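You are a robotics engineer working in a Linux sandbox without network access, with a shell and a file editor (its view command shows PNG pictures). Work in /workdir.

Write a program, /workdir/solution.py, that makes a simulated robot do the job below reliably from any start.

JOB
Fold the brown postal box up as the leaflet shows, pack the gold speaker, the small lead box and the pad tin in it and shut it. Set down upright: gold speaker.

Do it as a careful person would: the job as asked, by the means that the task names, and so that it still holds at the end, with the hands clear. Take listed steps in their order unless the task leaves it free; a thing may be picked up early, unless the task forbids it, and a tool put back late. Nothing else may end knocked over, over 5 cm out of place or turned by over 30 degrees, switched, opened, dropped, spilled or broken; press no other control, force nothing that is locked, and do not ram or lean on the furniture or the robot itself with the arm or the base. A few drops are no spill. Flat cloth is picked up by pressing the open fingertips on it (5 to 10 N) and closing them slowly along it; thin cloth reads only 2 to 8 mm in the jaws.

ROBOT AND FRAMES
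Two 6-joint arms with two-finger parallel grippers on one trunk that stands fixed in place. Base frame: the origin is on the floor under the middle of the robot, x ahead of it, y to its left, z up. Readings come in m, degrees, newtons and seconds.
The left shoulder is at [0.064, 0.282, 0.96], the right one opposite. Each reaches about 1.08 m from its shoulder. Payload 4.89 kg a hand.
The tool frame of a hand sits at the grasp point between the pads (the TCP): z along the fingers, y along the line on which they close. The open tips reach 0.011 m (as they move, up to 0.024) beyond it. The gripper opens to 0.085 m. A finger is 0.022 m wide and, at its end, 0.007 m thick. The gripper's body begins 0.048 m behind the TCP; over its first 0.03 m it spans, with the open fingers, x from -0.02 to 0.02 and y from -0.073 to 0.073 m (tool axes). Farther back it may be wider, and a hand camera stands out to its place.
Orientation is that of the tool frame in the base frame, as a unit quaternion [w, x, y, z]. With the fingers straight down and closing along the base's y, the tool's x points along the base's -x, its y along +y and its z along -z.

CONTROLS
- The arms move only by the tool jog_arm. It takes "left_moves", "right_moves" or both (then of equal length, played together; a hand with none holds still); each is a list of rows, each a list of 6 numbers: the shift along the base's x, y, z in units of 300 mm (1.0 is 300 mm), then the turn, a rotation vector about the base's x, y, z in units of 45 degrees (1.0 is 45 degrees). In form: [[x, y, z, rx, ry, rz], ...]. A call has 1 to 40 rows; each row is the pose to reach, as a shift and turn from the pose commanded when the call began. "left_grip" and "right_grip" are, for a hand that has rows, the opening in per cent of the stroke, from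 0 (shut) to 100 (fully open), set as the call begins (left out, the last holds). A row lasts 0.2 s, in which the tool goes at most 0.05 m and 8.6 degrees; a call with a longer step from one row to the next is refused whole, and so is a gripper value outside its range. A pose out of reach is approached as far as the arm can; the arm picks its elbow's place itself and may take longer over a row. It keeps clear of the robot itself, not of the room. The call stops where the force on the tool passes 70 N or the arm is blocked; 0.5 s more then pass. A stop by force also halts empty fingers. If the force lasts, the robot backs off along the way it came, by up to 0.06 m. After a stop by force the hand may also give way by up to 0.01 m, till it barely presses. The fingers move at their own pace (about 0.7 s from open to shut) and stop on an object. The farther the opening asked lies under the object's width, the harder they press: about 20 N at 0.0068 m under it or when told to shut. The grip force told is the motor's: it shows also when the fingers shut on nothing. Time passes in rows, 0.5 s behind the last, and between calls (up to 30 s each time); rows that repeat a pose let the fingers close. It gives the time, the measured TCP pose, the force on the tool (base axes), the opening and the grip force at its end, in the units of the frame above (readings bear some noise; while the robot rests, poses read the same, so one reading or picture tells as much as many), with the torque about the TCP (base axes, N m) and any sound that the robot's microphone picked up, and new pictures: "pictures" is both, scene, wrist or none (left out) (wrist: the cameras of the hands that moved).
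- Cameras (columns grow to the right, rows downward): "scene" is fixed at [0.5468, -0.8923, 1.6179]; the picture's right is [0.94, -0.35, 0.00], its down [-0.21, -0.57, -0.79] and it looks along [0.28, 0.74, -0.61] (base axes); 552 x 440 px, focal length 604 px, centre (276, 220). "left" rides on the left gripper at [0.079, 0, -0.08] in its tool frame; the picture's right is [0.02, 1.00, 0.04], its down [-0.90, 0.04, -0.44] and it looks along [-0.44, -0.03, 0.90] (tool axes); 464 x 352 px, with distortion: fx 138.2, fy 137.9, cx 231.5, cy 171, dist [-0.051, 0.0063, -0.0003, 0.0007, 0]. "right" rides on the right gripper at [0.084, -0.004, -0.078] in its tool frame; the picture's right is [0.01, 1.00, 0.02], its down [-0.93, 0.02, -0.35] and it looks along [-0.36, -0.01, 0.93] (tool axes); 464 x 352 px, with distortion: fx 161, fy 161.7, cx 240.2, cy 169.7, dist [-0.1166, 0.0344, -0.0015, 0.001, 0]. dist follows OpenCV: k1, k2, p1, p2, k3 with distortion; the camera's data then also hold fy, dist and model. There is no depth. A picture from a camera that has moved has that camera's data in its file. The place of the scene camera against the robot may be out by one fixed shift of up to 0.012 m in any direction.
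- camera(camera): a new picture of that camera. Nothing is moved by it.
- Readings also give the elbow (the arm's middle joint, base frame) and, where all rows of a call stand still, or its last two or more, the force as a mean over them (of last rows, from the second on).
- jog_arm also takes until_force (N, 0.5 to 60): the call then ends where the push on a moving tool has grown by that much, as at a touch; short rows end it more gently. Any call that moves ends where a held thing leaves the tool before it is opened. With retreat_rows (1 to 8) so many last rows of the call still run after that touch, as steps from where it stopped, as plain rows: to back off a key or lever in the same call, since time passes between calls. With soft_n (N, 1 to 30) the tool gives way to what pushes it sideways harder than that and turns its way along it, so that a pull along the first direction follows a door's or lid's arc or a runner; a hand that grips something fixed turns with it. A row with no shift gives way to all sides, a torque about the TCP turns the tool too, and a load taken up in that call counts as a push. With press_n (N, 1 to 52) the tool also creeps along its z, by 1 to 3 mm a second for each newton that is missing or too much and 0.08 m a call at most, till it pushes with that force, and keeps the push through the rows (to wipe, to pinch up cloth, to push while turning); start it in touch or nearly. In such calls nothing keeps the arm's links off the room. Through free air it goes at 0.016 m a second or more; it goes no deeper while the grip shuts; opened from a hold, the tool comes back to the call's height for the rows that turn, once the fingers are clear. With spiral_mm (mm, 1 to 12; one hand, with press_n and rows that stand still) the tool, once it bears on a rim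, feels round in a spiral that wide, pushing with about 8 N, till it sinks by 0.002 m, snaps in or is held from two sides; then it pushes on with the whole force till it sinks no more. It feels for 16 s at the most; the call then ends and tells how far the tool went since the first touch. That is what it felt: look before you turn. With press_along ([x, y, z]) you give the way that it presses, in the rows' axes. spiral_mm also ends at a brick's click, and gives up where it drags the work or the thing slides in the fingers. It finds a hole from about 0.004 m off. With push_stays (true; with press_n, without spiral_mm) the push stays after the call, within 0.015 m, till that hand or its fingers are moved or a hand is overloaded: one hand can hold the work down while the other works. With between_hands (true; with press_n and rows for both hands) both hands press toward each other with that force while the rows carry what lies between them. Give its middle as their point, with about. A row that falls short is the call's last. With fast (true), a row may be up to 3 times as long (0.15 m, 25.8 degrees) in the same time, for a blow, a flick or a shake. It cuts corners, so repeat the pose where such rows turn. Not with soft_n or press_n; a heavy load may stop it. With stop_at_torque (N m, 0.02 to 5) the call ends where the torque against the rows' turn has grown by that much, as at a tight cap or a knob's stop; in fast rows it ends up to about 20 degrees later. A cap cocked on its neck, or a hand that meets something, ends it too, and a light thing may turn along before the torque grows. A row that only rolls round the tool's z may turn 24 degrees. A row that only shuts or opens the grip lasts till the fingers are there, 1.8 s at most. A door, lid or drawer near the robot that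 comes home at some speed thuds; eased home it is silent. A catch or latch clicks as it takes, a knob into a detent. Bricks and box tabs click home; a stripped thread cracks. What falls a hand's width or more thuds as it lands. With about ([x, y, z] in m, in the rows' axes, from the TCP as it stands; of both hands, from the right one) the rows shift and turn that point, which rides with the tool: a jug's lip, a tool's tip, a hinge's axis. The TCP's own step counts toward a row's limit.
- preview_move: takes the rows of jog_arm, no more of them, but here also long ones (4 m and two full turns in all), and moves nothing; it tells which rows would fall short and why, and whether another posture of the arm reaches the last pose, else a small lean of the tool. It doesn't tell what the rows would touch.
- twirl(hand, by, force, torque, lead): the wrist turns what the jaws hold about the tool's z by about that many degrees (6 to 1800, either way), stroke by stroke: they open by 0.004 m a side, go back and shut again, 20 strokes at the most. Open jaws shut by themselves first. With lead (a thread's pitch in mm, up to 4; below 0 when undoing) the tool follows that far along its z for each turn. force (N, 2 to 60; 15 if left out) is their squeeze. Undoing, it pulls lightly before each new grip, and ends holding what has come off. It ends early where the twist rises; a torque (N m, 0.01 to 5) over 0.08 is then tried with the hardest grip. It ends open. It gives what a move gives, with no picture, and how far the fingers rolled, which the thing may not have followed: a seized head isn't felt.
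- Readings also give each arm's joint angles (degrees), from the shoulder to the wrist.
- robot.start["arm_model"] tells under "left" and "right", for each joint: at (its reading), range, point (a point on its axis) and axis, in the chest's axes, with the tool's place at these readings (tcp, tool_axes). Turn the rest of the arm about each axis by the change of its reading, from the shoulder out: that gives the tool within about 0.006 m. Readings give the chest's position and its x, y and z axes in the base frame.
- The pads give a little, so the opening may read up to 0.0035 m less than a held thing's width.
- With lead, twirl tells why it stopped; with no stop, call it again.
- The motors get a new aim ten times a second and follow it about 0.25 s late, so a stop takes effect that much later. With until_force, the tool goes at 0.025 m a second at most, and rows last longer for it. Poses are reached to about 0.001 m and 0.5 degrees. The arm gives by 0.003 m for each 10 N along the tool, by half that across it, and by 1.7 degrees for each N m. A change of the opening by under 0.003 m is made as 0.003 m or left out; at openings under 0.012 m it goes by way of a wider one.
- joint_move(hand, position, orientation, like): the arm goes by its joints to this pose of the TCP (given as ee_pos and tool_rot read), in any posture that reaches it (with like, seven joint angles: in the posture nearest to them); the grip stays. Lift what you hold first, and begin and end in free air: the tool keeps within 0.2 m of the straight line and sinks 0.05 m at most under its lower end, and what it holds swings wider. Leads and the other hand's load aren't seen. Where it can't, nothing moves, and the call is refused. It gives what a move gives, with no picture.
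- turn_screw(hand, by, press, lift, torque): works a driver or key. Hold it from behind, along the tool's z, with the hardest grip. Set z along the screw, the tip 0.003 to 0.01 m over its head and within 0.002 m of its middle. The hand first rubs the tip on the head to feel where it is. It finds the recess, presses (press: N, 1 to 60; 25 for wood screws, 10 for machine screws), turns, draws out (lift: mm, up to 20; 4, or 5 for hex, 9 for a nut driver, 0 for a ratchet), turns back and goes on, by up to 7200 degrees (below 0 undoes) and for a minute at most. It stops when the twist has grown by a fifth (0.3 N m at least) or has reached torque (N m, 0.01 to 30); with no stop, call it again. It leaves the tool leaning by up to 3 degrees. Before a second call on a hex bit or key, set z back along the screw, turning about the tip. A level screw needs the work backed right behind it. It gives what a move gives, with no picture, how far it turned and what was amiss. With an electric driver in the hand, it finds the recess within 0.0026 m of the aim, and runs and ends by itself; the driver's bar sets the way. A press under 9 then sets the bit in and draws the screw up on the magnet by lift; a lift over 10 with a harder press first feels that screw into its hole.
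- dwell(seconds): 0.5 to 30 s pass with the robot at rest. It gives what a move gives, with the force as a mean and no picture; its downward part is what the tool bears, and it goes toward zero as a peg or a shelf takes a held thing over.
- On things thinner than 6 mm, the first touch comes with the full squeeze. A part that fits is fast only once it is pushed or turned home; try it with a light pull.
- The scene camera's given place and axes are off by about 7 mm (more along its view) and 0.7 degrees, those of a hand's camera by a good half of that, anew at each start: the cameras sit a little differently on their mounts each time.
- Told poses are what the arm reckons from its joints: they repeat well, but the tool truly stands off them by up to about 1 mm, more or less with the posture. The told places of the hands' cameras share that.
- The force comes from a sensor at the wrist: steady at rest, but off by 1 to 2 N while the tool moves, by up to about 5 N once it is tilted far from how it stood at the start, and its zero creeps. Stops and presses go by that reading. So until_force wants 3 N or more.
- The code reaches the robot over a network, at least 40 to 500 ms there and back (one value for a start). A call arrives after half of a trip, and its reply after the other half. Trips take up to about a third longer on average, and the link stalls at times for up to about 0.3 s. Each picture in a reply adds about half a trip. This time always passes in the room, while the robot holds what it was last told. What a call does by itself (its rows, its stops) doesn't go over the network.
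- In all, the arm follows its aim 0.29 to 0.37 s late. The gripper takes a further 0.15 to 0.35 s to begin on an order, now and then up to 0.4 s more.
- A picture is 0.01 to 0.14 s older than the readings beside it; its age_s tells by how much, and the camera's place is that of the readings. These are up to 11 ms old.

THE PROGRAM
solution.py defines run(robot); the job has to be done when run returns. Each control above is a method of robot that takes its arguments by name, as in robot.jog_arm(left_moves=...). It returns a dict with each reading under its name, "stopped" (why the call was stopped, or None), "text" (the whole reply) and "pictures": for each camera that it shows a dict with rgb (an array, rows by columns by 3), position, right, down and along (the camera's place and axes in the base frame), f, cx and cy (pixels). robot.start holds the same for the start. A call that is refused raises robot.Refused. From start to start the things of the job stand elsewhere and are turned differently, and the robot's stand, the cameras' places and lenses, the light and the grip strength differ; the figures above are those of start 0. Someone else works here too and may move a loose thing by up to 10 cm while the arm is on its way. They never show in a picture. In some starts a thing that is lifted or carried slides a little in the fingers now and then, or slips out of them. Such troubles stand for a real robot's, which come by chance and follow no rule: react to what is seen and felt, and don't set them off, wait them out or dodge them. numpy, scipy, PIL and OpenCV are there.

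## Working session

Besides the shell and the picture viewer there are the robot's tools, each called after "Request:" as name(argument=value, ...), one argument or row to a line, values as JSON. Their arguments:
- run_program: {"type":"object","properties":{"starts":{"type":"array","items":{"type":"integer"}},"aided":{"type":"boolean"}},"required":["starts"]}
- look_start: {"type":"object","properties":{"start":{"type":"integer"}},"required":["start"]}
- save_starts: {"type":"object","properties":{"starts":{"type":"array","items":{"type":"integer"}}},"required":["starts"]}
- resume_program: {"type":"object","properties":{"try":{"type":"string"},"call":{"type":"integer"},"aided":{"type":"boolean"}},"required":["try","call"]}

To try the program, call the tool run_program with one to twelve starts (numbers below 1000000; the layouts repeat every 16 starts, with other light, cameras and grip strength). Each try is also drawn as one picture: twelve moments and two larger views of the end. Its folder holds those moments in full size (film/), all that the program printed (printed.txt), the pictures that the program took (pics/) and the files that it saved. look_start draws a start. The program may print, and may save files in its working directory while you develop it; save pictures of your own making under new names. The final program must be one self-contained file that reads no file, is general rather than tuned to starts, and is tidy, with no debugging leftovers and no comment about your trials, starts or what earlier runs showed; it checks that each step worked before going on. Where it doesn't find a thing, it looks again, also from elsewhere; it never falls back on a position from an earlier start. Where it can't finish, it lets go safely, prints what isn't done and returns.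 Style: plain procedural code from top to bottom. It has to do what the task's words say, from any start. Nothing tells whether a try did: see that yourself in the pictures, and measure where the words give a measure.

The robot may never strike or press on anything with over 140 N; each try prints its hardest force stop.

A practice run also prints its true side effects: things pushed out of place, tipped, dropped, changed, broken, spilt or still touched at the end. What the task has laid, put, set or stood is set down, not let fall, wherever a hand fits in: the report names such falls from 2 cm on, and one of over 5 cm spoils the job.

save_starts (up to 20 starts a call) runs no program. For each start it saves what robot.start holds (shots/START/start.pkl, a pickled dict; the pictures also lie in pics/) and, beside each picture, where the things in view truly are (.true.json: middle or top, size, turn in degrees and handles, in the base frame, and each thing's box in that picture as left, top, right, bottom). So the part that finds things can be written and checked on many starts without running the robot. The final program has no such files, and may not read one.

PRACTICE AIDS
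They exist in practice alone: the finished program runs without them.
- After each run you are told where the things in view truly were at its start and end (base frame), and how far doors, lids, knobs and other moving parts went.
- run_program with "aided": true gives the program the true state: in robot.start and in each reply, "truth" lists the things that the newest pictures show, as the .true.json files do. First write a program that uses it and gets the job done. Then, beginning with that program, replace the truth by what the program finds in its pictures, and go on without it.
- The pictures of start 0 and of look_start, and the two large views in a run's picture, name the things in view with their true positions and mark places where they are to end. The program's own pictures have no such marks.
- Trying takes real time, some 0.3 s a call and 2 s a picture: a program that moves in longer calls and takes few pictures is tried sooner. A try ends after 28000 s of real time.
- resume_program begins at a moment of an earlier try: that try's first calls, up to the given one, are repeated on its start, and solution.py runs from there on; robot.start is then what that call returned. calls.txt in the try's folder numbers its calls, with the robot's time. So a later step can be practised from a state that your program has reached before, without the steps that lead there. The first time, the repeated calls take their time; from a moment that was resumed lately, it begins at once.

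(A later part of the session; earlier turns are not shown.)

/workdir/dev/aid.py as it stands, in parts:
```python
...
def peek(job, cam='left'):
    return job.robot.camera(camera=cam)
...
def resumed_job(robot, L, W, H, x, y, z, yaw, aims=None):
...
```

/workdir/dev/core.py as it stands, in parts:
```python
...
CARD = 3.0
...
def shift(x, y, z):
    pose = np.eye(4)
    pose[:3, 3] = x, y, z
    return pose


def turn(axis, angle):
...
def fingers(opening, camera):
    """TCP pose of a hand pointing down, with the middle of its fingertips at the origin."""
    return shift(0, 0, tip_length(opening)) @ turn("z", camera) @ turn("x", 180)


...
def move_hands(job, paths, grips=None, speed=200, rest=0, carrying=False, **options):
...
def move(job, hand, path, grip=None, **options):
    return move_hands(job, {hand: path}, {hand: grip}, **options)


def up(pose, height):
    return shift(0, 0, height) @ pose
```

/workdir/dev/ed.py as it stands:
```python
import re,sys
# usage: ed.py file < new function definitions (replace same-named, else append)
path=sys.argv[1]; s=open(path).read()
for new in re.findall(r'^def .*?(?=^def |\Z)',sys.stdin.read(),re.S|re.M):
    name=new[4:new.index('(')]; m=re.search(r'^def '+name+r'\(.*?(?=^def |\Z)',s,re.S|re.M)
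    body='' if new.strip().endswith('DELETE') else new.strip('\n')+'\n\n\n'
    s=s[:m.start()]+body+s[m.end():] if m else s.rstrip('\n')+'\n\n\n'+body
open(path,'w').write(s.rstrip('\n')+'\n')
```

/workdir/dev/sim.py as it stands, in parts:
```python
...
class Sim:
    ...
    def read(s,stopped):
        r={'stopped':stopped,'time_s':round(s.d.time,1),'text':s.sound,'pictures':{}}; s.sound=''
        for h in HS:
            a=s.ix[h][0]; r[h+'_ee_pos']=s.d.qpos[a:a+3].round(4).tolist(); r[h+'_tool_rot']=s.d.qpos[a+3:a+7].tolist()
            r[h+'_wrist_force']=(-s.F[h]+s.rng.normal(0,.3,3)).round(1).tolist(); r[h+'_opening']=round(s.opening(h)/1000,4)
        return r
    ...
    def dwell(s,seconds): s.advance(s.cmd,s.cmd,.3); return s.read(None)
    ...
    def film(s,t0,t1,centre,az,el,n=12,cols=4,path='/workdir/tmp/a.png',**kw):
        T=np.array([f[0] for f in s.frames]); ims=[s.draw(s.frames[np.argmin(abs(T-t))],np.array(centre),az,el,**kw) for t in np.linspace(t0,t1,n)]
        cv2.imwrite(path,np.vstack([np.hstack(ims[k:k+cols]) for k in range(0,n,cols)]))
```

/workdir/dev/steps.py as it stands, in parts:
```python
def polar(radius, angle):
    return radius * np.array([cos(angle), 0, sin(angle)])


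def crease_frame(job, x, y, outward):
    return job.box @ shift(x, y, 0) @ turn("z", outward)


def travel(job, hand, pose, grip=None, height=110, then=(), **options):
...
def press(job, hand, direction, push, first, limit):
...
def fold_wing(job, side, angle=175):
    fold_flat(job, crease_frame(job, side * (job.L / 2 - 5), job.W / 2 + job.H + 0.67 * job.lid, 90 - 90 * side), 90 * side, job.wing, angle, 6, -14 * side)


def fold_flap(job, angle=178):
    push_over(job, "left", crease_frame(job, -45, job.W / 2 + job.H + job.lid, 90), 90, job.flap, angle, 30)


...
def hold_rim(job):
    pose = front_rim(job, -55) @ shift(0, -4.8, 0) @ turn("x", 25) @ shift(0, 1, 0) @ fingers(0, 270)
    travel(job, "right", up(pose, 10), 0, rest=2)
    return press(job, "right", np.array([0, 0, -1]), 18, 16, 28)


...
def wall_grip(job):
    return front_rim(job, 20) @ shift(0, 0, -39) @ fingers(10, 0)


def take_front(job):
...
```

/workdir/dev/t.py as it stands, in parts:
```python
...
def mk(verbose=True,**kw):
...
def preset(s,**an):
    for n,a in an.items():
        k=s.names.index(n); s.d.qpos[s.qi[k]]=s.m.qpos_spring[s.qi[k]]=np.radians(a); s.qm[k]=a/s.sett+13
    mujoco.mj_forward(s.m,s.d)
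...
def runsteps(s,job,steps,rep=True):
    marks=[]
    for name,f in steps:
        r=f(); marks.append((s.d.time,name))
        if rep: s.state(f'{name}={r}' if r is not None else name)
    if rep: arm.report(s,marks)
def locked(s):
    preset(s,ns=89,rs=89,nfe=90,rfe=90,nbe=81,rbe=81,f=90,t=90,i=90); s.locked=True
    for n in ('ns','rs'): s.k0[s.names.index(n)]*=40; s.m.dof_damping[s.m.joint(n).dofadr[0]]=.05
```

View /workdir/tmp/a.png

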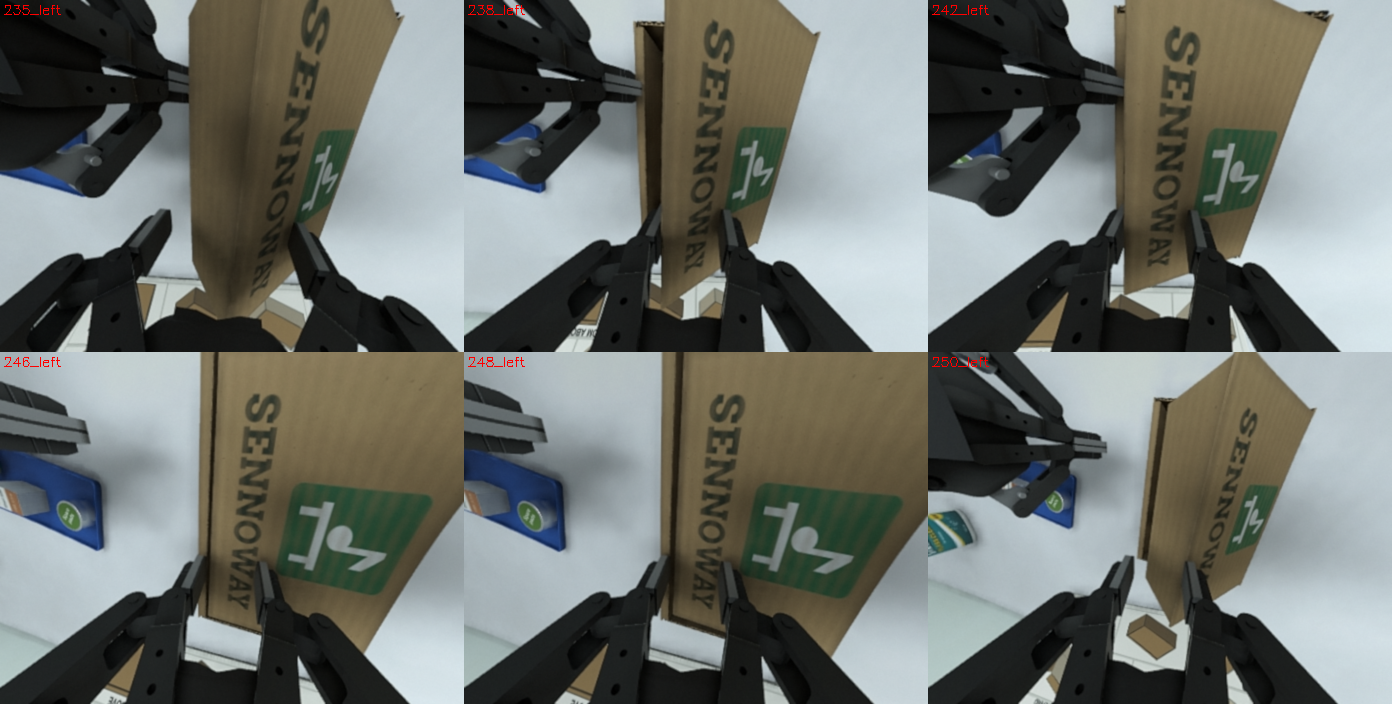

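```bash
cd /workdir && cat > dev/e3.py <<'E'
def run(robot):
    job=resumed_job(robot,209,139,61,535,124.7,734,0.2)
    def top(z): return job.box@shift(20,-job.W/2+22,job.H+3+z)@fingers(0,180)
    move(job,'left',[shift(0,14,0)@job.aim['left']],speed=30)
    move(job,'left',[top(2)],0,speed=20,rest=3); peek(job)
    for f in 12,18,20:
        press(job,'left',np.array([0,0,-1]),f,8,30); peek(job)
    move(job,'left',[top(25)],speed=30,rest=3); peek(job)
    for k in range(2):
        move(job,'left',[top(-7)],speed=30)
        for i in range(2): job.reply=job.robot.dwell(seconds=30)
        move(job,'left',[top(50)],speed=30,rest=8); peek(job)
E
cat dev/core.py dev/steps.py dev/aid.py dev/e3.py > solution.py
```

```text
(no output)
```

Request:
resume_program(
  try="030_start13",
  call=203,
  aided=true,
)

```text
start 13: the program ran to its end; ended at 572 s after 22 calls; force stops 1, the hardest at 84 N; side effects: post box lid is still touched; picture: runs/031_start13/film.png
truly, at the start (base frame, m): brown postal box middle [0.471, 0.124, 0.735], turned 1.0 degrees; gold speaker middle [0.519, -0.324, 0.762], turned 175.0 degrees; brown postal box inside top [0.471, 0.126, 0.737], turned 1.0 degrees; small lead box middle [0.567, -0.264, 0.752], turned 167.0 degrees; pad tin middle [0.578, -0.16, 0.749], turned 141.0 degrees; spray bottle middle [0.705, -0.524, 0.869], turned -171.0 degrees; order tray middle [0.559, -0.258, 0.739], turned 168.0 degrees; brown postal box right side middle [0.607, 0.126, 0.735], turned to -0.0 degrees (shut 90.0, open 0.0); brown postal box right front ear middle [0.608, 0.028, 0.735], turned to -0.0 degrees (shut 90.0, open 0.0); brown postal box front wall middle [0.473, 0.024, 0.735], turned to -0.0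 degrees (shut 90.0, open 0.0); brown postal box right back ear middle [0.605, 0.222, 0.735], turned to 0.0 degrees (shut 90.0, open 0.0); brown postal box back wall middle [0.47, 0.225, 0.735], turned to -0.0 degrees (shut 90.0, open 0.0); brown postal box wall top middle [0.473, -0.01, 0.735], turned to 0.0 degrees (shut 90.0, open 0.0); brown postal box inner wall middle [0.474, -0.043, 0.735], turned to 0.0 degrees (shut 90.0, open 0.0); brown postal box left side middle [0.336, 0.122, 0.735], turned to -0.0 degrees (shut 90.0, open 0.0); brown postal box right lid wing middle [0.591, 0.325, 0.735], turned to 0.0 degrees (shut 90.0, open 0.0)
truly, at the end (base frame, m): brown postal box middle [0.526, 0.107, 0.735], turned -6.0 degrees; gold speaker middle [0.519, -0.324, 0.762], turned 175.0 degrees; small lead box middle [0.567, -0.264, 0.752], turned 167.0 degrees; pad tin middle [0.578, -0.16, 0.749], turned 141.0 degrees; brown postal box lid flap middle [0.52, 0.055, 0.827], turned to 93.8 degrees (shut 90.0, open 0.0); brown postal box lid middle [0.527, 0.123, 0.823], turned to 69.3 degrees (shut 90.0, open 0.0); brown postal box wall top middle [0.518, 0.041, 0.796], turned to 93.4 degrees (shut 90.0, open 0.0); brown postal box right lid wing middle [0.625, 0.1, 0.805], turned to 92.4 degrees (shut 90.0, open 0.0); brown postal box front wall middle [0.518, 0.038, 0.766], turned to 89.6 degrees (shut 90.0, open 0.0); brown postal box inner wall middle [0.519, 0.045, 0.766], turned to 85.9 degrees (shut 90.0, open 0.0); brown postal box right side middle [0.63, 0.096, 0.766], turned to 89.8 degrees (shut 90.0, open 0.0); brown postal box back wall middle [0.534, 0.179, 0.766], turned to 85.6 degrees (shut 90.0, open 0.0); brown postal box left lid wing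 middle [0.427, 0.122, 0.805], turned to 92.2 degrees (shut 90.0, open 0.0); brown postal box left side middle [0.421, 0.119, 0.766], turned to 89.8 degrees (shut 90.0, open 0.0); brown postal box left back ear middle [0.458, 0.182, 0.766], turned to 89.3 degrees (shut 90.0, open 0.0); order tray middle [0.559, -0.258, 0.739], turned 168.0 degrees
truly, parts that move: brown postal box right side turns from 90 (shut) to 0 (open) degrees: -0 at the start, -0 to 89.8 on the way, 89.8 at the end; brown postal box right front ear turns from 90 (shut) to 0 (open) degrees: -0 at the start, -0 to -0 on the way, -0 at the end; brown postal box front wall turns from 90 (shut) to 0 (open) degrees: -0 at the start, -0 to 90.4 on the way, 89.6 at the end; brown postal box right back ear turns from 90 (shut) to 0 (open) degrees: 0 at the start, 0 to 93.5 on the way, 89.3 at the end; brown postal box back wall turns from 90 (shut) to 0 (open) degrees: -0 at the start, -0 to 90.6 on the way, 85.6 at the end; brown postal box wall top turns from 90 (shut) to 0 (open) degrees: 0 at the start, 0 to 93.5 on the way, 93.4 at the end; brown postal box inner wall turns from 90 (shut) to 0 (open) degrees: 0 at the start, 0 to 99.8 on the way, 85.9 at the end; brown postal box left side turns from 90 (shut) to 0 (open) degrees: -0 at the start, -0 to 89.8 on the way, 89.8 at the end
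```

```bash
cd /workdir && cut -c1-200 runs/031*/log.txt
```

```text
1 run 421.9 L
2 run 424.9 L o0.0
3 peek None box [0.524, 0.11, 0.735] -6.0 0 l89 t80 lid flap93 i100 f90 rw93 rs90 b90 rbe90 nw93 ns90
4 press 426.9 L [-1,1,4]
5 press 428.3 L [-2,1,12] e[0,0,4]
6 peek None box [0.524, 0.11, 0.735] -6.0 0 l93 t80 i100 lid flap94 f90 rw93 rs90 b90 rbe90 nw93 ns90
7 press 430.2 L [-7,2,29] e[0,0,11]
8 peek None box [0.524, 0.11, 0.735] -6.0 0 l93 t80 i100 lid flap94 f90 rw93 rs90 b90 rbe90 nw93 ns90
9 press 432.2 L [-11,4,48] e[0,0,19]
10 peek None box [0.524, 0.11, 0.735] -6.0 0 l93 t80 i100 lid flap94 f90 rw93 rs90 b90 rbe90 nw93 ns90
11 run 436.0 L
12 peek None box [0.525, 0.108, 0.735] -6.0 0 l80 lid flap96 t80 rw93 i100 f90 rs90 rbe89 b87 nw93 ns90
13 run 438.4 L [-1,0,7] e[0,0,2]
14 run 469.1 l [0,0,7]
15 run 499.9 l [0,0,7]
16 run 504.5 L
17 peek None box [0.525, 0.108, 0.735] -6.0 0 lid flap94 l70 t80 rw93 f90 i100 rs90 rbe89 b86 nw92 ns90
18 run 507.3 L [0,-1,6] e[1,-2,50] r [0,-2,-3] stops so far: 1, the hardest at 84 N stopped in row 9 (left hand): the force on the tool passed its limit at 84 N (the readings are from after the stop);
19 run 538.0 l [0,0,4] r [0,-2,-3] stops so far: 1, the hardest at 84 N
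20 run 568.7 l [0,0,4] r [-1,-2,-3] stops so far: 1, the hardest at 84 N
21 run 571.5 L r [0,-2,-3] stops so far: 1, the hardest at 84 N
22 peek None box [0.526, 0.107, 0.735] -6.0 0 lid flap94 l69 t93 rw92 f90 i86 rs90 rbe89 b86 nw92 ns90
```

```bash
cd /workdir && ls tmp/ runs/002*/pics | head -120; ls runs
```

```text
runs/002_start6/pics:
000_left.json
000_left.png
000_right.json
000_right.png
000_scene.json
000_scene.png
014_scene.json
014_scene.png
027_scene.json
027_scene.png
028_left.json
028_left.png
029_right.json
029_right.png
034_scene.json
034_scene.png
036_scene.json
036_scene.png
039_scene.json
039_scene.png
041_scene.json
041_scene.png
043_scene.json
043_scene.png
045_scene.json
045_scene.png
047_scene.json
047_scene.png
049_scene.json
049_scene.png
051_scene.json
051_scene.png

tmp/:
a.png
b.png
f.sed
m0.png
m1.png
o1
o2
t1.py
t2.py
t3.py
t4.py
t5.py
v1.py
002_start6
003_start6
004_start6
005_start6
006_start6
007_start6
009_start13
010_start13
011_start13
012_start13
013_start13
014_start13
015_start13
016_start13
017_start13
018_start13
019_start13
020_start13
021_start13
022_start13
023_start13
024_start13
025_start13
026_start13
027_start13
028_start13
029_start13
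030_start13
031_start13
```

```bash
cd /workdir && cat dev/vis.py && ls shots/13 shots/13/pics && python3 -c "
import cv2,numpy as np
ims=[]
for i in (13,1,3,14):
    im=cv2.imread(f'shots/{i}/pics/000_scene.png')
    ims.append(cv2.resize(im[20:350,300:552],None,fx=2.6,fy=2.6,interpolation=cv2.INTER_CUBIC))
cv2.imwrite('tmp/a.png',np.hstack(ims[:3]))"
```

```text
import numpy as np, cv2, json, pickle
def load(p):
    c=json.load(open(p+'.json')); c={k:(np.array(v) if isinstance(v,list) else v) for k,v in c.items()}
    c['rgb']=cv2.imread(p+'.png')[:,:,::-1].copy(); return c
def project(c,P):
    d=P-c['position']; z=d@c['along']; zz=np.maximum(z,1e-6); x=d@c['right']/zz; y=d@c['down']/zz
    ok=z>0.01
    if 'dist' in c:
        k1,k2,p1,p2,k3=c['dist']; r2=x*x+y*y; ok&=r2<6; r2=np.minimum(r2,10); g=1+k1*r2+k2*r2*r2+k3*r2**3
        x,y=x*g+2*p1*x*y+p2*(r2+2*x*x),y*g+p1*(r2+2*y*y)+2*p2*x*y
    return np.stack([c['f']*x+c['cx'],c.get('fy',c['f'])*y+c['cy']],-1),ok
def rect(c,o,yaw,xr,yr,res):
    a=np.radians(yaw); X,Y=np.meshgrid(np.arange(xr[0],xr[1],res),np.arange(yr[1],yr[0],-res))
    P=np.stack([o[0]+X*np.cos(a)-Y*np.sin(a),o[1]+X*np.sin(a)+Y*np.cos(a),o[2]+0*X],-1)
    uv,ok=project(c,P); uv[~ok]=-10
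    return cv2.remap(c['rgb'],uv[...,0].astype('f4'),uv[...,1].astype('f4'),cv2.INTER_CUBIC)
def truth(i):
    seen={}
    for c in ['scene','left','right']:
        for t in json.load(open(f'/workdir/shots/{i}/pics/000_{c}.true.json'))['things']: seen[t['name'].replace('brown postal box','').strip() or 'box']=t
    return seen
shots/13:
pics
start.pkl

shots/13/pics:
000_left.json
000_left.png
000_left.true.json
000_right.json
000_right.png
000_right.true.json
000_scene.json
000_scene.png
000_scene.true.json
```

View /workdir/tmp/a.png

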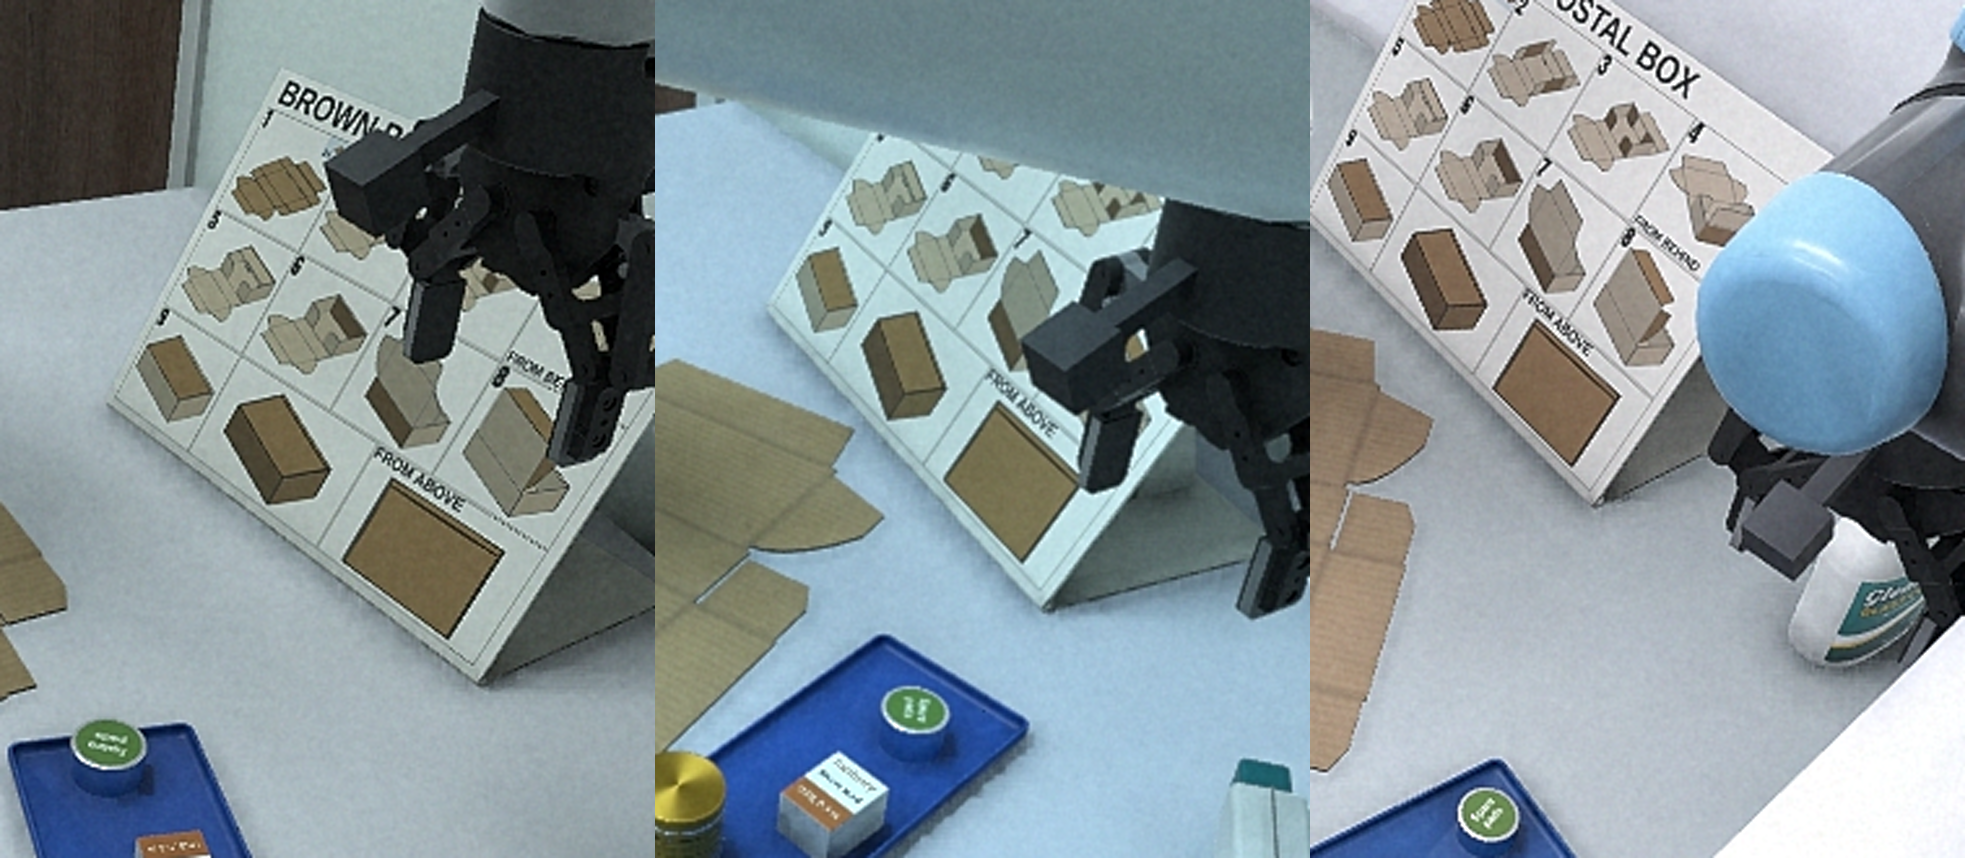

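```bash
cd /workdir
cat dev/t.py; cat tmp/t4.py; cat tmp/f.sed; cat dev/arm.py
```

```text
import sys; sys.path.insert(0,'/workdir/dev')
import sim as SM
exec(open('/workdir/dev/core.py').read()+open('/workdir/dev/steps.py').read())
def mk(verbose=True,**kw):
    s=SM.Sim(**kw); job=SimpleNamespace(robot=s,reply=s.start,aim={})
    for h in HANDS: job.aim[h]=measured(job,h)
    job.L,job.W,job.H=s.dims; p,y,_=s.boxpose(); job.box=shift(p[0]*1000,p[1]*1000,s.z*1000)@turn('z',y); s.p0=p; job.sounds=''; job.lid=job.W-9.8; job.flap=.86*job.H; job.wing=.83*job.H
    def state(tag=''):
        p,y,t=s.boxpose()
        print(tag,f'{s.d.time:.1f}',np.round((p-s.p0)*1000).astype(int).tolist(),f'{y:.1f} {t:.0f}',' '.join(f'{k}{v:.0f}' for k,v in s.angles().items() if abs(v)>1.5),'| F',*[np.round(-s.F[h]).astype(int).tolist() for h in HANDS],s.contacts())
    s.state=state
    if verbose:
        j=s.jog_arm
        def jj(**k):
            r=j(**k)
            if s.verbose and sys._getframe(3).f_code.co_name!='travel': state(sys._getframe(3).f_code.co_name)
            return r
        s.jog_arm=jj
    s.verbose=verbose
    return s,job
def peek(job,cam=None): job.robot.state('peek')
def log(*a): print(*a)
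import mujoco
def preset(s,**an):
    for n,a in an.items():
        k=s.names.index(n); s.d.qpos[s.qi[k]]=s.m.qpos_spring[s.qi[k]]=np.radians(a); s.qm[k]=a/s.sett+13
    mujoco.mj_forward(s.m,s.d)
def rnd(seed,**kw):
    g=np.random.default_rng(seed); U=g.uniform
    p=dict(L=U(185,211),W=U(119,141),H=U(58,65),hard=U(0,.15),mu=U(.7,1.4),muc=U(.35,.7),mub=U(.3,.8),sett=U(.55,.62),kk=U(1.1,1.6)); p.update(kw)
    s,job=mk(verbose=False,**p); s.k0*=U(.97,1.03,len(s.k0)); s.par=p; s.g=g
    s.m.dof_frictionloss[s.m.jnt_dofadr[s.ji]]=s.k0*np.radians(1.5)
    job.box=job.box@shift(U(-2,2),U(-1.5,1.5),0)@turn('z',U(-.7,.7)); job.H+=U(-.7,.7)
    return s,job
def pmap(f,xs):
    import multiprocessing as mp
    with mp.get_context('fork').Pool(2) as p: return p.map(f,xs,1)
import arm
def runsteps(s,job,steps,rep=True):
    marks=[]
    for name,f in steps:
        r=f(); marks.append((s.d.time,name))
        if rep: s.state(f'{name}={r}' if r is not None else name)
    if rep: arm.report(s,marks)
def locked(s):
    preset(s,ns=89,rs=89,nfe=90,rfe=90,nbe=81,rbe=81,f=90,t=90,i=90); s.locked=True
    for n in ('ns','rs'): s.k0[s.names.index(n)]*=40; s.m.dof_damping[s.m.joint(n).dofadr[0]]=.05
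exec(open('/workdir/dev/t.py').read())
s,job=mk(verbose=False,L=189,W=128,H=61,pose=(float(sys.argv[1]),.11,0),hard=.08)
locked(s); e=float(sys.argv[2]); preset(s,nbe=e,rbe=e); travel(job,'right',wall_grip(job),30)
runsteps(s,job,[('rim',lambda:slide_box(job,job.box)),('back',lambda:raise_back(job)),('hold',lambda:hold_lid(job)),('wing-',lambda:fold_wing(job,-1)),('wing+',lambda:fold_wing(job,1)),('flap',lambda:fold_flap(job,165)),
 ('take',lambda:take_front(job)),('rel',lambda:release_lid(job)),('open',lambda:move(job,'right',[wall_grip(job)],30,rest=3)),('rim',lambda:hold_rim(job)),('shut',lambda:shut_lid(job))])
s.film(s.d.time-20,s.d.time-2,[float(sys.argv[1]),.16,.86],10,10,n=16,size=(330,240),scale=700)
s/f[89][019] t90 i90//;s/[nr]s[89][0189] [nr]fe[89][019]//g;s/[fit]~[nr]fe//g;s/  */ /g
"""IK along the replica's track: reach, joint limits, arm-arm clearance."""
import numpy as np, pickle, cv2
AM=pickle.load(open('/workdir/shots/13/start.pkl','rb'))['arm_model']; J=[0,1,3,4,5,6]; CH=np.array([0,0,.96])
def fk(h,q):
    m=AM[h]; R=np.eye(3); t=np.zeros(3); P=[];A=[]
    for k,j in enumerate(J):
        p=np.array(m['point'][j]); a=np.array(m['axis'][j]); P.append(R@p+t); A.append(R@a)
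        r=cv2.Rodrigues(a*np.radians(q[k]-m['at'][j]))[0]; t=t+R@(p-r@p); R=R@r
    return R@m['tcp']+t+CH,R@np.array(m['tool_axes']).T,np.array(P)+CH,np.array(A)
def ik(h,q,p,R):
    q=np.array(q,float); lim=np.array(AM[h]['range'])[J]
    for it in range(30):
        p0,R0,P,A=fk(h,q); e=np.r_[p-p0,cv2.Rodrigues(R@R0.T)[0][:,0]*.3]
        if np.abs(e).max()<1e-4: break
        Jm=np.vstack([np.cross(A,p0-P).T,A.T*.3]); dq=np.degrees(Jm.T@np.linalg.solve(Jm@Jm.T+1e-5*np.eye(6),e))
        q=np.clip(q+dq*min(1,15/np.abs(dq).max()),lim[:,0],lim[:,1])
    return q,np.linalg.norm(e)
def balls(h,q):
    p,R,P,A=fk(h,q); out=[]
    def cap(n,a,b,r):
        for u in np.linspace(0,1,int(np.linalg.norm(b-a)/.015)+2): out.append((n,a+(b-a)*u,r))
    T=lambda *v: p+R@np.array(v)/1000
    off=A[1]*((P[1]-P[2])@A[1])
    cap('upper',P[1],P[2]+off,.06); cap('fore',P[2],P[3],.045); cap('w1',P[3]-(P[4]-P[3])*.2,P[4],.045); W=T(0,0,-242)
    cap('w2',P[4]-(W-P[4])*.3,W,.045); cap('w3',T(0,0,-270),T(0,0,-110),.042)
    cap('cam',T(80,0,-95),T(95,0,-95),.026); cap('knuckle',T(0,-48,-66),T(0,48,-66),.022); cap('finger',T(0,0,12),T(0,0,-20),.013); cap('foll',T(0,-22,-32),T(0,22,-32),.019)
    return [o[0] for o in out],np.array([o[1] for o in out]),np.array([o[2] for o in out])
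def report(s,marks):
    """marks: list of (time,name): a line for each span ending there"""
    q={h:np.array(AM[h]['at'])[J] for h in AM}; T=[f[0] for f in s.frames]; k=0
    for t1,name in marks:
        best=(9,'',0); st={h:dict(err=0,el=999,elx=0,j6=0,j5=999,xmax=0,xmin=9,z=9) for h in AM}
        while k<len(T) and T[k]<=t1:
            B={}
            for h in AM:
                p,R,o=s.frames[k][4][h]; q[h],e=ik(h,q[h],p,R); d=st[h]; B[h]=b=balls(h,q[h]); n=np.array(b[0])
                low=(b[1][:,2]-b[2]<s.z+.27)&(n!='upper')
                d.update(err=max(d['err'],e),el=min(d['el'],q[h][2]),elx=max(d['elx'],q[h][2]),j6=max(d['j6'],abs(q[h][5])),j5=min(d['j5'],q[h][4],180-q[h][4]),z=min(d['z'],(b[1][:,2]-b[2])[(n!='finger')&(n!='foll')].min()-s.z))
                if low.any(): d.update(xmax=max(d['xmax'],(b[1][low,0]+b[2][low]).max()),xmin=min(d['xmin'],(b[1][low,0]-b[2][low]).min()))
            a,b=B['left'],B['right']; D=np.linalg.norm(a[1][:,None]-b[1],axis=2)-a[2][:,None]-b[2]; i,j=np.unravel_index(D.argmin(),D.shape)
            if D[i,j]<best[0]: best=(D[i,j],a[0][i]+'~'+b[0][j],T[k])
            k+=1
        print(f'{name:12s} gap {best[0]*1000:.0f} {best[1]}@{best[2]:.1f}',*[f"| {h[0]} {'ERR%.0f '%(d['err']*1000) if d['err']>.001 else ''}el{d['el']:.0f}-{d['elx']:.0f} j6:{d['j6']:.0f} j5:{d['j5']:.0f} x{d['xmin']:.2f}-{d['xmax']:.2f} z{d['z']*1000:.0f}" for h,d in st.items()])
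```

```bash
cd /workdir && python3 dev/ed.py dev/steps.py <<'E'
def lid_pose(job, back, lid):
    DELETE


def shut_lid(job, bent=106):
    frame = crease_frame(job, 40, job.W / 2, 90) @ shift(0, 0, CARD / 2)

    def on_lid(angle, depth, lean=90):
        edge = polar(job.H, min(angle, 90)) + polar(job.lid, angle) + polar(CARD / 2, angle - 90)
        return edge - polar(depth, max(angle, 90 - lean))

    def pose(angle, depth, lean, gap=85):
        return frame @ shift(*on_lid(angle, depth, lean)) @ turn("y", lean) @ shift(-gap / 2, 0, 0) @ fingers(gap, 90)

    def straddling(angle, flap):
        along, _, across = polar(58, 0) + polar(30, flap) + polar(CARD / 2, 90) + polar(CARD / 2, flap - 90)
        gap = np.hypot(along, across)
        return pose(angle, 58, 180 - angle - np.degrees(np.arctan2(across, along)), gap), gap
    start = pose(22, 22, 50)
    travel(job, "left", shift(*70 * job.box[:3, 1]) @ start, 85, height=200, then=[start])
    move(job, "left", [pose(a, 22, 50) for a in np.linspace(25, 120, 14)] + [pose(120, 58, 50)], speed=100)
    peek(job)
    for angle, flap in (124, 62), (128, 80), (132, 94), (136, bent):
        goal, gap = straddling(angle, flap)
        move(job, "left", [goal], gap, speed=30, rest=1)
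    peek(job)
    move(job, "left", [straddling(a, bent)[0] for a in np.linspace(140, 163, 7)], speed=50)
    peek(job)
    move(job, "left", [pose(165, 58, 0, 72)], 72, speed=30)
    peek(job)
    move(job, "right", [up(job.aim["right"], 10), job.aim["right"] @ shift(40, 0, -60)])
    move(job, "left", [pose(a, 58, 8, 72) for a in np.linspace(168, 182, 5)], speed=30)
    peek(job)
    press(job, "left", np.array([0, 0, -1]), 10, 4, 8)
    peek(job)
    move(job, "left", [up(job.aim["left"], 60)], speed=30, rest=10)
    peek(job)
E
cat > tmp/t4.py <<'E'
exec(open('/workdir/dev/t.py').read())
mu,muc,bent=map(float,sys.argv[1:4])
s,job=mk(verbose=False,L=209,W=139,H=61,pose=(.535,.11,0),hard=.08,mu=mu,muc=muc)
locked(s); preset(s,nbe=84,rbe=84,b=33,nw=93,rw=93,fl=49); s.qm[s.names.index('b')]=90
s.m.body_mass[1]+=.2
runsteps(s,job,[('rim',lambda:hold_rim(job)),('shut',lambda:shut_lid(job,bent))])
s.film(s.d.time-20,s.d.time-1,[.535,.16,.86],10,10,n=16,size=(330,240),scale=700)
E
python3 tmp/t4.py 1 .5 106 | sed -f tmp/f.sed
```

```text
rim=True 5.7 [0, 0, 0] 0.0 0 b26 fl49 nbe85 nw93 rbe85 rw93 | F [0, 0, 0] [0, 1, 19] b~nbe b~rbe 
peek 13.7 [0, 0, 0] -0.0 0 b91 l28 fl49 nbe90 nw93 rbe90 rw93 | F [0, 2, 1] [0, -1, 16] b~nbe b~rbe 
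peek 17.5 [0, 0, 0] -0.0 0 b81 l60 fl80 nbe89 nw92 rbe89 rw92 | F [0, -3, 4] [0, -2, 16] b~nbe b~rbe nw~nbe rw~rbe 
peek 19.2 [0, 0, 0] -0.0 0 f91 t91 i90 b86 l71 fl94 nbe89 nw92 rbe89 rw92 | F [0, 2, 24] [0, -3, 15] b~nbe b~rbe nw~nbe rw~rbe t~fl 
peek 19.9 [0, 0, 0] -0.0 0 f90 t91 i90 b86 l71 fl94 nbe89 nw93 rbe89 rw93 | F [0, 9, 23] [0, -7, 14] b~nbe b~rbe nw~nbe rw~rbe t~fl 
peek 22.1 [0, 0, 0] -0.0 0 f89 t91 i90 b85 l72 fl91 nbe89 nw93 rbe89 rw93 | F [0, 12, 68] [0, 0, 0] b~nbe b~rbe nw~nbe rw~rbe t~fl 
peek 23.0 [0, 0, 0] -0.1 0 f89 t91 i90 b85 l72 fl91 nbe89 nw92 rbe89 rw92 | F [0, 12, 76] [0, 0, 0] b~nbe b~rbe nw~nbe rw~rbe t~fl 
peek 27.5 [0, -1, 0] -0.3 0 b86 l58 fl52 nbe89 nw93 rbe89 rw93 | F [0, 1, 0] [0, 0, 0] b~nbe b~rbe nw~nbe rw~rbe t~fl 
shut 27.5 [0, -1, 0] -0.3 0 b86 l58 fl52 nbe89 nw93 rbe89 rw93 | F [0, 1, 0] [0, 0, 0] 
rim gap 236 knuckle~w3@2.6 | l el106-106 j6:2 j5:90 x0.54-0.56 z160 | r el102-116 j6:62 j5:68 x0.32-0.57 z98
shut gap 5 cam~w3@18.9 | l el95-118 j6:43 j5:40 x0.38-0.62 z80 | r el116-121 j6:69 j5:66 x0.32-0.55 z98
```

```bash
cd /workdir && python3 dev/ed.py dev/steps.py <<'E'
def lid_point(job, angle, reach):
    return polar(job.H, min(angle, 90)) + polar(reach, angle) + [0, 0, CARD / 2]


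def lid_pusher(job, angle, reach):
    lean = np.interp(angle, [110, 145, 180], [52, 30, 12])
    point = lid_point(job, angle, job.lid) + polar(CARD / 2, angle - 90) - polar(job.lid - reach, max(angle, 90 - lean))
    back = np.interp(angle + lean, [160, 200], [6, -5])
    return crease_frame(job, 25, job.W / 2, 90) @ shift(*point) @ turn("y", lean) @ shift(back, 0, 0) @ fingers(0, 90)


def flap_pusher(job, angle, flap, reach, drop):
    point = lid_point(job, angle, job.lid) + polar(reach, angle + flap) + polar(CARD / 2, angle + flap - 90) - [0, 0, drop]
    return crease_frame(job, -35, job.W / 2, 90) @ shift(*point) @ turn("y", -LEAN) @ shift(-11, 0, 0) @ fingers(0, 180)


def shut_lid(job, bent=105, lever=40, reach=38, drop=0):
    start = lid_pusher(job, 20, job.lid - 22)
    travel(job, "left", shift(*70 * job.box[:3, 1]) @ start, 0, height=200, then=[start])
    path = [lid_pusher(job, a, np.interp(a, [60, 115], [job.lid - 22, lever])) for a in np.linspace(25, 146, 22)]
    move(job, "left", path, speed=100)
    peek(job)
    start = flap_pusher(job, 143, 35, reach, drop)
    move(job, "right", [job.aim["right"] @ shift(0, 0, -20), job.aim["right"] @ shift(25, 0, -30), shift(*-25 * job.box[:3, 1]) @ start, start], speed=60)
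    peek(job)
    keys = [(np.interp(f, [80, bent], [143, 152]), f, np.interp(f, [90, bent], [drop, drop])) for f in np.linspace(40, bent, 10)]
    keys += [(a, bent, d) for a, d in zip((155, 158, 161), (drop / 2, 0, 0))]
    move_hands(job, {"left": [lid_pusher(job, a + 3, lever) for a, f, d in keys], "right": [flap_pusher(job, a, f, reach, d) for a, f, d in keys]}, speed=60)
    peek(job)
    move(job, "left", [lid_pusher(job, a, r) for a, r in zip(np.linspace(167, 184, 7), np.linspace(lever, lever + 30, 7))], speed=40)
    peek(job)
    move(job, "right", [job.aim["right"] @ shift(20, 0, -60)])
    press(job, "left", np.array([0, 0, -1]), 10, 4, 12)
    peek(job)
    move(job, "left", [up(job.aim["left"], 60)], speed=30, rest=10)
    peek(job)
E
cat > tmp/t4.py <<'E'
exec(open('/workdir/dev/t.py').read())
mu,muc,bent,lever,reach,drop=map(float,sys.argv[1:7]); LEAN=15
s,job=mk(verbose=False,L=209,W=139,H=61,pose=(.535,.11,0),hard=.08,mu=mu,muc=muc,mub=mu)
locked(s); preset(s,nbe=84,rbe=84,b=33,nw=93,rw=93,fl=49); s.qm[s.names.index('b')]=90
s.m.body_mass[1]+=.2
runsteps(s,job,[('rim',lambda:hold_rim(job)),('shut',lambda:shut_lid(job,bent,lever,reach,drop))])
s.film(s.d.time-22,s.d.time-1,[.535,.16,.86],10,10,n=16,size=(330,240),scale=700)
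E
echo 's/[nr]be[89][0189] //g;s/[nr]w9[23] //g;s/b~[nr]be//g' >> tmp/f.sed
(python3 tmp/t4.py 1 .5 105 40 38 0 > tmp/o1 &  python3 tmp/t4.py .7 .5 105 40 38 0 > tmp/o2; wait); cat tmp/o1 tmp/o2 | sed -f tmp/f.sed
```

```text
rim=True 5.7 [0, 0, 0] 0.0 0 b26 fl49 nbe85 rbe85 | F [0, 0, 0] [0, 1, 19]   
peek 13.7 [0, 0, 0] -0.0 0 b91 l50 fl49 nbe96 rbe96 | F [0, 6, 4] [0, -2, 16]   fl~leftfol fl~rights 
peek 16.8 [0, -1, 0] -0.1 0 b91 l51 fl49 | F [0, 2, 3] [0, 0, 0]   fl~rights 
peek 19.7 [0, -1, 0] -0.1 0 b90 l71 fl104 | F [0, 5, 2] [0, -5, 1]   
peek 21.4 [1, -15, 0] -4.6 0 b94 l69 fl121 nbe135 nw89 rbe135 rw89 | F [9, 48, 34] [-11, -35, -1]   nw~nbe rw~rbe 
peek 23.0 [-1, -28, 0] -4.1 0 b90 l93 fl86 | F [0, 1, 16] [0, 0, 0]   fl~floor i~fl l~nbe l~rbe nw~nbe rw~rbe 
peek 27.5 [-1, -28, 0] -4.1 0 b88 l85 fl92 | F [0, 0, 0] [0, 0, 0]   fl~floor i~fl l~nbe l~rbe nw~nbe rw~rbe 
shut 27.5 [-1, -28, 0] -4.1 0 b88 l85 fl92 | F [0, 0, 0] [0, 0, 0] 
rim gap 236 knuckle~w3@2.6 | l el106-106 j6:2 j5:90 x0.54-0.56 z160 | r el102-116 j6:62 j5:68 x0.32-0.57 z98
shut gap 16 knuckle~knuckle@21.1 | l el106-123 j6:50 j5:39 x0.35-0.61 z42 | r el106-119 j6:66 j5:67 x0.32-0.57 z98
rim=True 5.7 [0, 0, 0] 0.0 0 b26 fl49 nbe85 rbe85 | F [0, 0, 0] [0, 1, 19]   
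peek 13.7 [0, 0, 0] -0.1 0 b91 l50 fl49 nbe96 rbe96 | F [0, 7, 3] [0, -2, 16]   fl~leftfol fl~rights 
peek 16.8 [0, -2, 0] -0.3 0 b91 l51 fl49 | F [0, 2, 3] [0, 0, 0]   fl~rights 
peek 19.7 [0, -2, 0] -0.3 0 b88 l73 fl101 | F [0, 5, 4] [0, -5, 1]   
peek 21.4 [1, -7, 0] -2.3 0 b93 l75 fl116 nbe124 rbe124 | F [3, 34, 34] [-4, -23, -2]   
peek 23.0 [1, -15, 0] -2.8 0 b90 l93 fl85 | F [0, 1, 14] [0, 0, 0]   fl~floor i~fl l~nbe l~rbe 
peek 27.5 [1, -15, 0] -2.8 0 b89 l92 fl86 | F [0, 0, 0] [0, 0, 0]   fl~floor i~fl l~nbe l~rbe nw~nbe rw~rbe
shut 27.5 [1, -15, 0] -2.8 0 b89 l92 fl86 | F [0, 0, 0] [0, 0, 0] 
rim gap 236 knuckle~w3@2.6 | l el106-106 j6:2 j5:90 x0.54-0.56 z160 | r el102-116 j6:62 j5:68 x0.32-0.57 z98
shut gap 16 knuckle~knuckle@21.1 | l el106-123 j6:50 j5:39 x0.35-0.61 z42 | r el106-119 j6:66 j5:67 x0.32-0.57 z98
```

```bash
cd /workdir && python3 - <<'E'
s=open('dev/steps.py').read()
s=s.replace('''    move(job, "left", [lid_pusher(job, a, r) for a, r in zip(np.linspace(167''','''    move(job, "right", [shift(*-15 * job.box[:3, 1]) @ job.aim["right"], job.aim["right"] @ shift(40, 0, -50)], speed=60)
    peek(job)
    move(job, "left", [lid_pusher(job, a, r) for a, r in zip(np.linspace(167''')
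s=s.replace('''    move(job, "right", [job.aim["right"] @ shift(20, 0, -60)])
''','')
s=s.replace('-LEAN','-15').replace('shift(0, -4.8, 0) @ turn("x", 25) @ shift(0, 1, 0)','shift(0, -4.8, 0) @ turn("x", 33) @ shift(0, 1, 0)')
open('dev/steps.py','w').write(s)
E
(python3 tmp/t4.py 1 .5 105 40 38 0 > tmp/o1 &  python3 tmp/t4.py 1.4 .4 105 40 38 0 > tmp/o2; wait); cat tmp/o1 tmp/o2 | sed -f tmp/f.sed
cat > dev/e3.py <<'E'
def run(robot):
    job=resumed_job(robot,209,139,61,535,124.7,734,0.7); job.aim['right']=up(job.aim['right'],-5)
    fold_wing(job,-1,180); fold_wing(job,1,180); fold_flap(job,103); peek(job)
    travel(job,'left',job.box@shift(0,380,200)@fingers(85,180),85)
    take_front(job); peek(job,'right')
    move(job,'right',[wall_grip(job)],30,rest=3); hold_rim(job); shut_lid(job); job.robot.dwell(seconds=20); peek(job)
E
cat dev/core.py dev/steps.py dev/aid.py dev/e3.py > solution.py
```

```text
rim=True 5.7 [0, 0, 0] 0.0 0 b26 fl49 nbe85 rbe85 | F [0, 0, 0] [0, 2, 19]   
peek 13.7 [0, 0, 0] -0.0 0 b91 l52 fl49 nbe94 rbe94 | F [0, 5, 2] [0, -2, 15]   fl~leftfol 
peek 17.0 [0, -1, 0] -0.2 0 b91 l52 fl49 | F [0, 2, 3] [0, 0, 0]   
peek 19.9 [0, -1, 0] -0.2 0 b89 l72 fl104 | F [0, 5, 2] [0, -5, 1]   
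peek 21.6 [0, -5, 0] -0.5 0 b86 l75 fl96 | F [0, 1, 2] [0, 0, 0]   i~fl nw~nbe rw~rbe 
peek 23.3 [0, -32, 0] -1.4 0 b90 l93 fl86 | F [0, 3, 6] [0, 0, 0]   fl~floor i~fl l~nbe l~rbe nw~nbe rw~rbe 
peek 24.2 [0, -32, 0] -1.4 0 b90 l93 fl86 | F [0, 2, 16] [0, 0, 0]   fl~floor i~fl l~nbe l~rbe
peek 28.7 [0, -32, 0] -1.4 0 b89 l94 fl84 | F [0, 0, 0] [0, 0, 0]   fl~floor i~fl l~nbe l~rbe nw~nbe rw~rbe
shut 28.7 [0, -32, 0] -1.4 0 b89 l94 fl84 | F [0, 0, 0] [0, 0, 0] 
rim gap 253 knuckle~w3@2.6 | l el106-106 j6:2 j5:90 x0.54-0.56 z160 | r el102-120 j6:64 j5:60 x0.32-0.57 z79
shut gap 67 knuckle~knuckle@25.4 | l el106-123 j6:50 j5:39 x0.35-0.61 z42 | r el106-123 j6:69 j5:59 x0.31-0.57 z79
rim=True 5.7 [0, 0, 0] 0.0 0 b27 fl49 nbe85 rbe85 | F [0, 0, 0] [0, 2, 19]   
peek 13.7 [0, 0, 0] -0.0 0 b91 l52 fl49 nbe92 rbe92 | F [0, 4, 2] [0, -2, 15]   fl~leftfol 
peek 17.0 [0, -1, 0] -0.1 0 b91 l52 fl49 | F [0, 3, 3] [0, 0, 0]   
peek 19.9 [0, -1, 0] -0.2 0 b90 l71 fl105 | F [0, 5, 2] [0, -5, 1]   
peek 21.6 [0, -5, 0] -0.6 0 b86 l75 fl96 | F [0, 1, 2] [0, 0, 0]   i~fl nw~nbe rw~rbe 
peek 23.3 [-1, -32, 0] -1.2 0 b91 l93 fl86 | F [0, 4, 6] [0, 0, 0]   fl~floor i~fl l~nbe l~rbe nw~nbe rw~rbe 
peek 24.2 [-1, -32, 0] -1.2 0 b90 l93 fl86 | F [0, 2, 16] [0, 0, 0]   fl~floor i~fl l~nbe l~rbe
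peek 28.7 [-1, -33, 0] -1.3 0 b89 l94 fl84 | F [0, 0, 0] [0, 0, 0]   fl~floor i~fl l~nbe l~rbe nw~nbe rw~rbe
shut 28.7 [-1, -33, 0] -1.3 0 b89 l94 fl84 | F [0, 0, 0] [0, 0, 0] 
rim gap 253 knuckle~w3@2.6 | l el106-106 j6:2 j5:90 x0.54-0.56 z160 | r el102-120 j6:64 j5:60 x0.32-0.57 z78
shut gap 67 knuckle~knuckle@25.4 | l el106-123 j6:50 j5:39 x0.35-0.61 z42 | r el106-123 j6:69 j5:59 x0.31-0.57 z78
```

```bash
cd /workdir && sed -i 's/np.linspace(lever, lever + 30, 7)/np.linspace(lever, lever, 7)/' dev/steps.py && cat dev/core.py dev/steps.py dev/aid.py dev/e3.py > solution.py
```

```text
(no output)
```

Request:
resume_program(
  try="029_start13",
  call=146,
  aided=true,
)

```text
start 13: the program ran to its end; ended at 450 s after 58 calls; force stops 0; side effects: post box lid is still touched; picture: runs/032_start13/film.png
truly, at the start (base frame, m): brown postal box middle [0.471, 0.124, 0.735], turned 1.0 degrees; gold speaker middle [0.519, -0.324, 0.762], turned 175.0 degrees; brown postal box inside top [0.471, 0.126, 0.737], turned 1.0 degrees; small lead box middle [0.567, -0.264, 0.752], turned 167.0 degrees; pad tin middle [0.578, -0.16, 0.749], turned 141.0 degrees; spray bottle middle [0.705, -0.524, 0.869], turned -171.0 degrees; order tray middle [0.559, -0.258, 0.739], turned 168.0 degrees; brown postal box right side middle [0.607, 0.126, 0.735], turned to -0.0 degrees (shut 90.0, open 0.0); brown postal box right front ear middle [0.608, 0.028, 0.735], turned to -0.0 degrees (shut 90.0, open 0.0); brown postal box front wall middle [0.473, 0.024, 0.735], turned to -0.0 degrees (shut 90.0, open 0.0); brown postal box right back ear middle [0.605, 0.222, 0.735], turned to 0.0 degrees (shut 90.0, open 0.0); brown postal box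 back wall middle [0.47, 0.225, 0.735], turned to -0.0 degrees (shut 90.0, open 0.0); brown postal box wall top middle [0.473, -0.01, 0.735], turned to 0.0 degrees (shut 90.0, open 0.0); brown postal box inner wall middle [0.474, -0.043, 0.735], turned to 0.0 degrees (shut 90.0, open 0.0); brown postal box left side middle [0.336, 0.122, 0.735], turned to -0.0 degrees (shut 90.0, open 0.0); brown postal box right lid wing middle [0.591, 0.325, 0.735], turned to 0.0 degrees (shut 90.0, open 0.0)
truly, at the end (base frame, m): brown postal box middle [0.533, 0.078, 0.735], turned -6.0 degrees; gold speaker middle [0.519, -0.324, 0.762], turned 175.0 degrees; brown postal box inside top [0.533, 0.08, 0.737], turned -6.0 degrees; small lead box middle [0.567, -0.264, 0.752], turned 167.0 degrees; pad tin middle [0.578, -0.16, 0.749], turned 141.0 degrees; brown postal box lid middle [0.54, 0.147, 0.848], turned to 52.9 degrees (shut 90.0, open 0.0); brown postal box wall top middle [0.526, 0.012, 0.797], turned to 79.5 degrees (shut 90.0, open 0.0); brown postal box lid flap middle [0.535, 0.096, 0.917], turned to 39.1 degrees (shut 90.0, open 0.0); brown postal box right lid wing middle [0.637, 0.115, 0.841], turned to 92.8 degrees (shut 90.0, open 0.0); brown postal box front wall middle [0.526, 0.009, 0.766], turned to 89.6 degrees (shut 90.0, open 0.0); brown postal box back wall middle [0.542, 0.161, 0.762], turned to 62.9 degrees (shut 90.0, open 0.0); brown postal box right back ear middle [0.616, 0.137, 0.766], turned to 87.6 degrees (shut 90.0, open 0.0); brown postal box left lid wing middle [0.439, 0.136, 0.841], turned to 92.6 degrees (shut 90.0, open 0.0); brown postal box left back ear middle [0.465, 0.154, 0.766], turned to 87.6 degrees (shut 90.0, open 0.0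); brown postal box left side middle [0.428, 0.089, 0.766], turned to 89.1 degrees (shut 90.0, open 0.0); brown postal box right side middle [0.638, 0.067, 0.766], turned to 89.1 degrees (shut 90.0, open 0.0)
truly, parts that move: brown postal box right side turns from 90 (shut) to 0 (open) degrees: -0 at the start, -0 to 89.1 on the way, 89.1 at the end; brown postal box right front ear turns from 90 (shut) to 0 (open) degrees: -0 at the start, -0 to 90.1 on the way, 89.6 at the end; brown postal box front wall turns from 90 (shut) to 0 (open) degrees: -0 at the start, -0 to 90.4 on the way, 89.6 at the end; brown postal box right back ear turns from 90 (shut) to 0 (open) degrees: 0 at the start, 0 to 90.1 on the way, 87.6 at the end; brown postal box back wall turns from 90 (shut) to 0 (open) degrees: -0 at the start, -0 to 90.4 on the way, 62.9 at the end; brown postal box wall top turns from 90 (shut) to 0 (open) degrees: 0 at the start, 0 to 81.1 on the way, 79.5 at the end; brown postal box inner wall turns from 90 (shut) to 0 (open) degrees: 0 at the start, 0 to 99.7 on the way, 99.7 at the end; brown postal box left side turns from 90 (shut) to 0 (open) degrees: -0 at the start, -0 to 89.1 on the way, 89.1 at the end
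```

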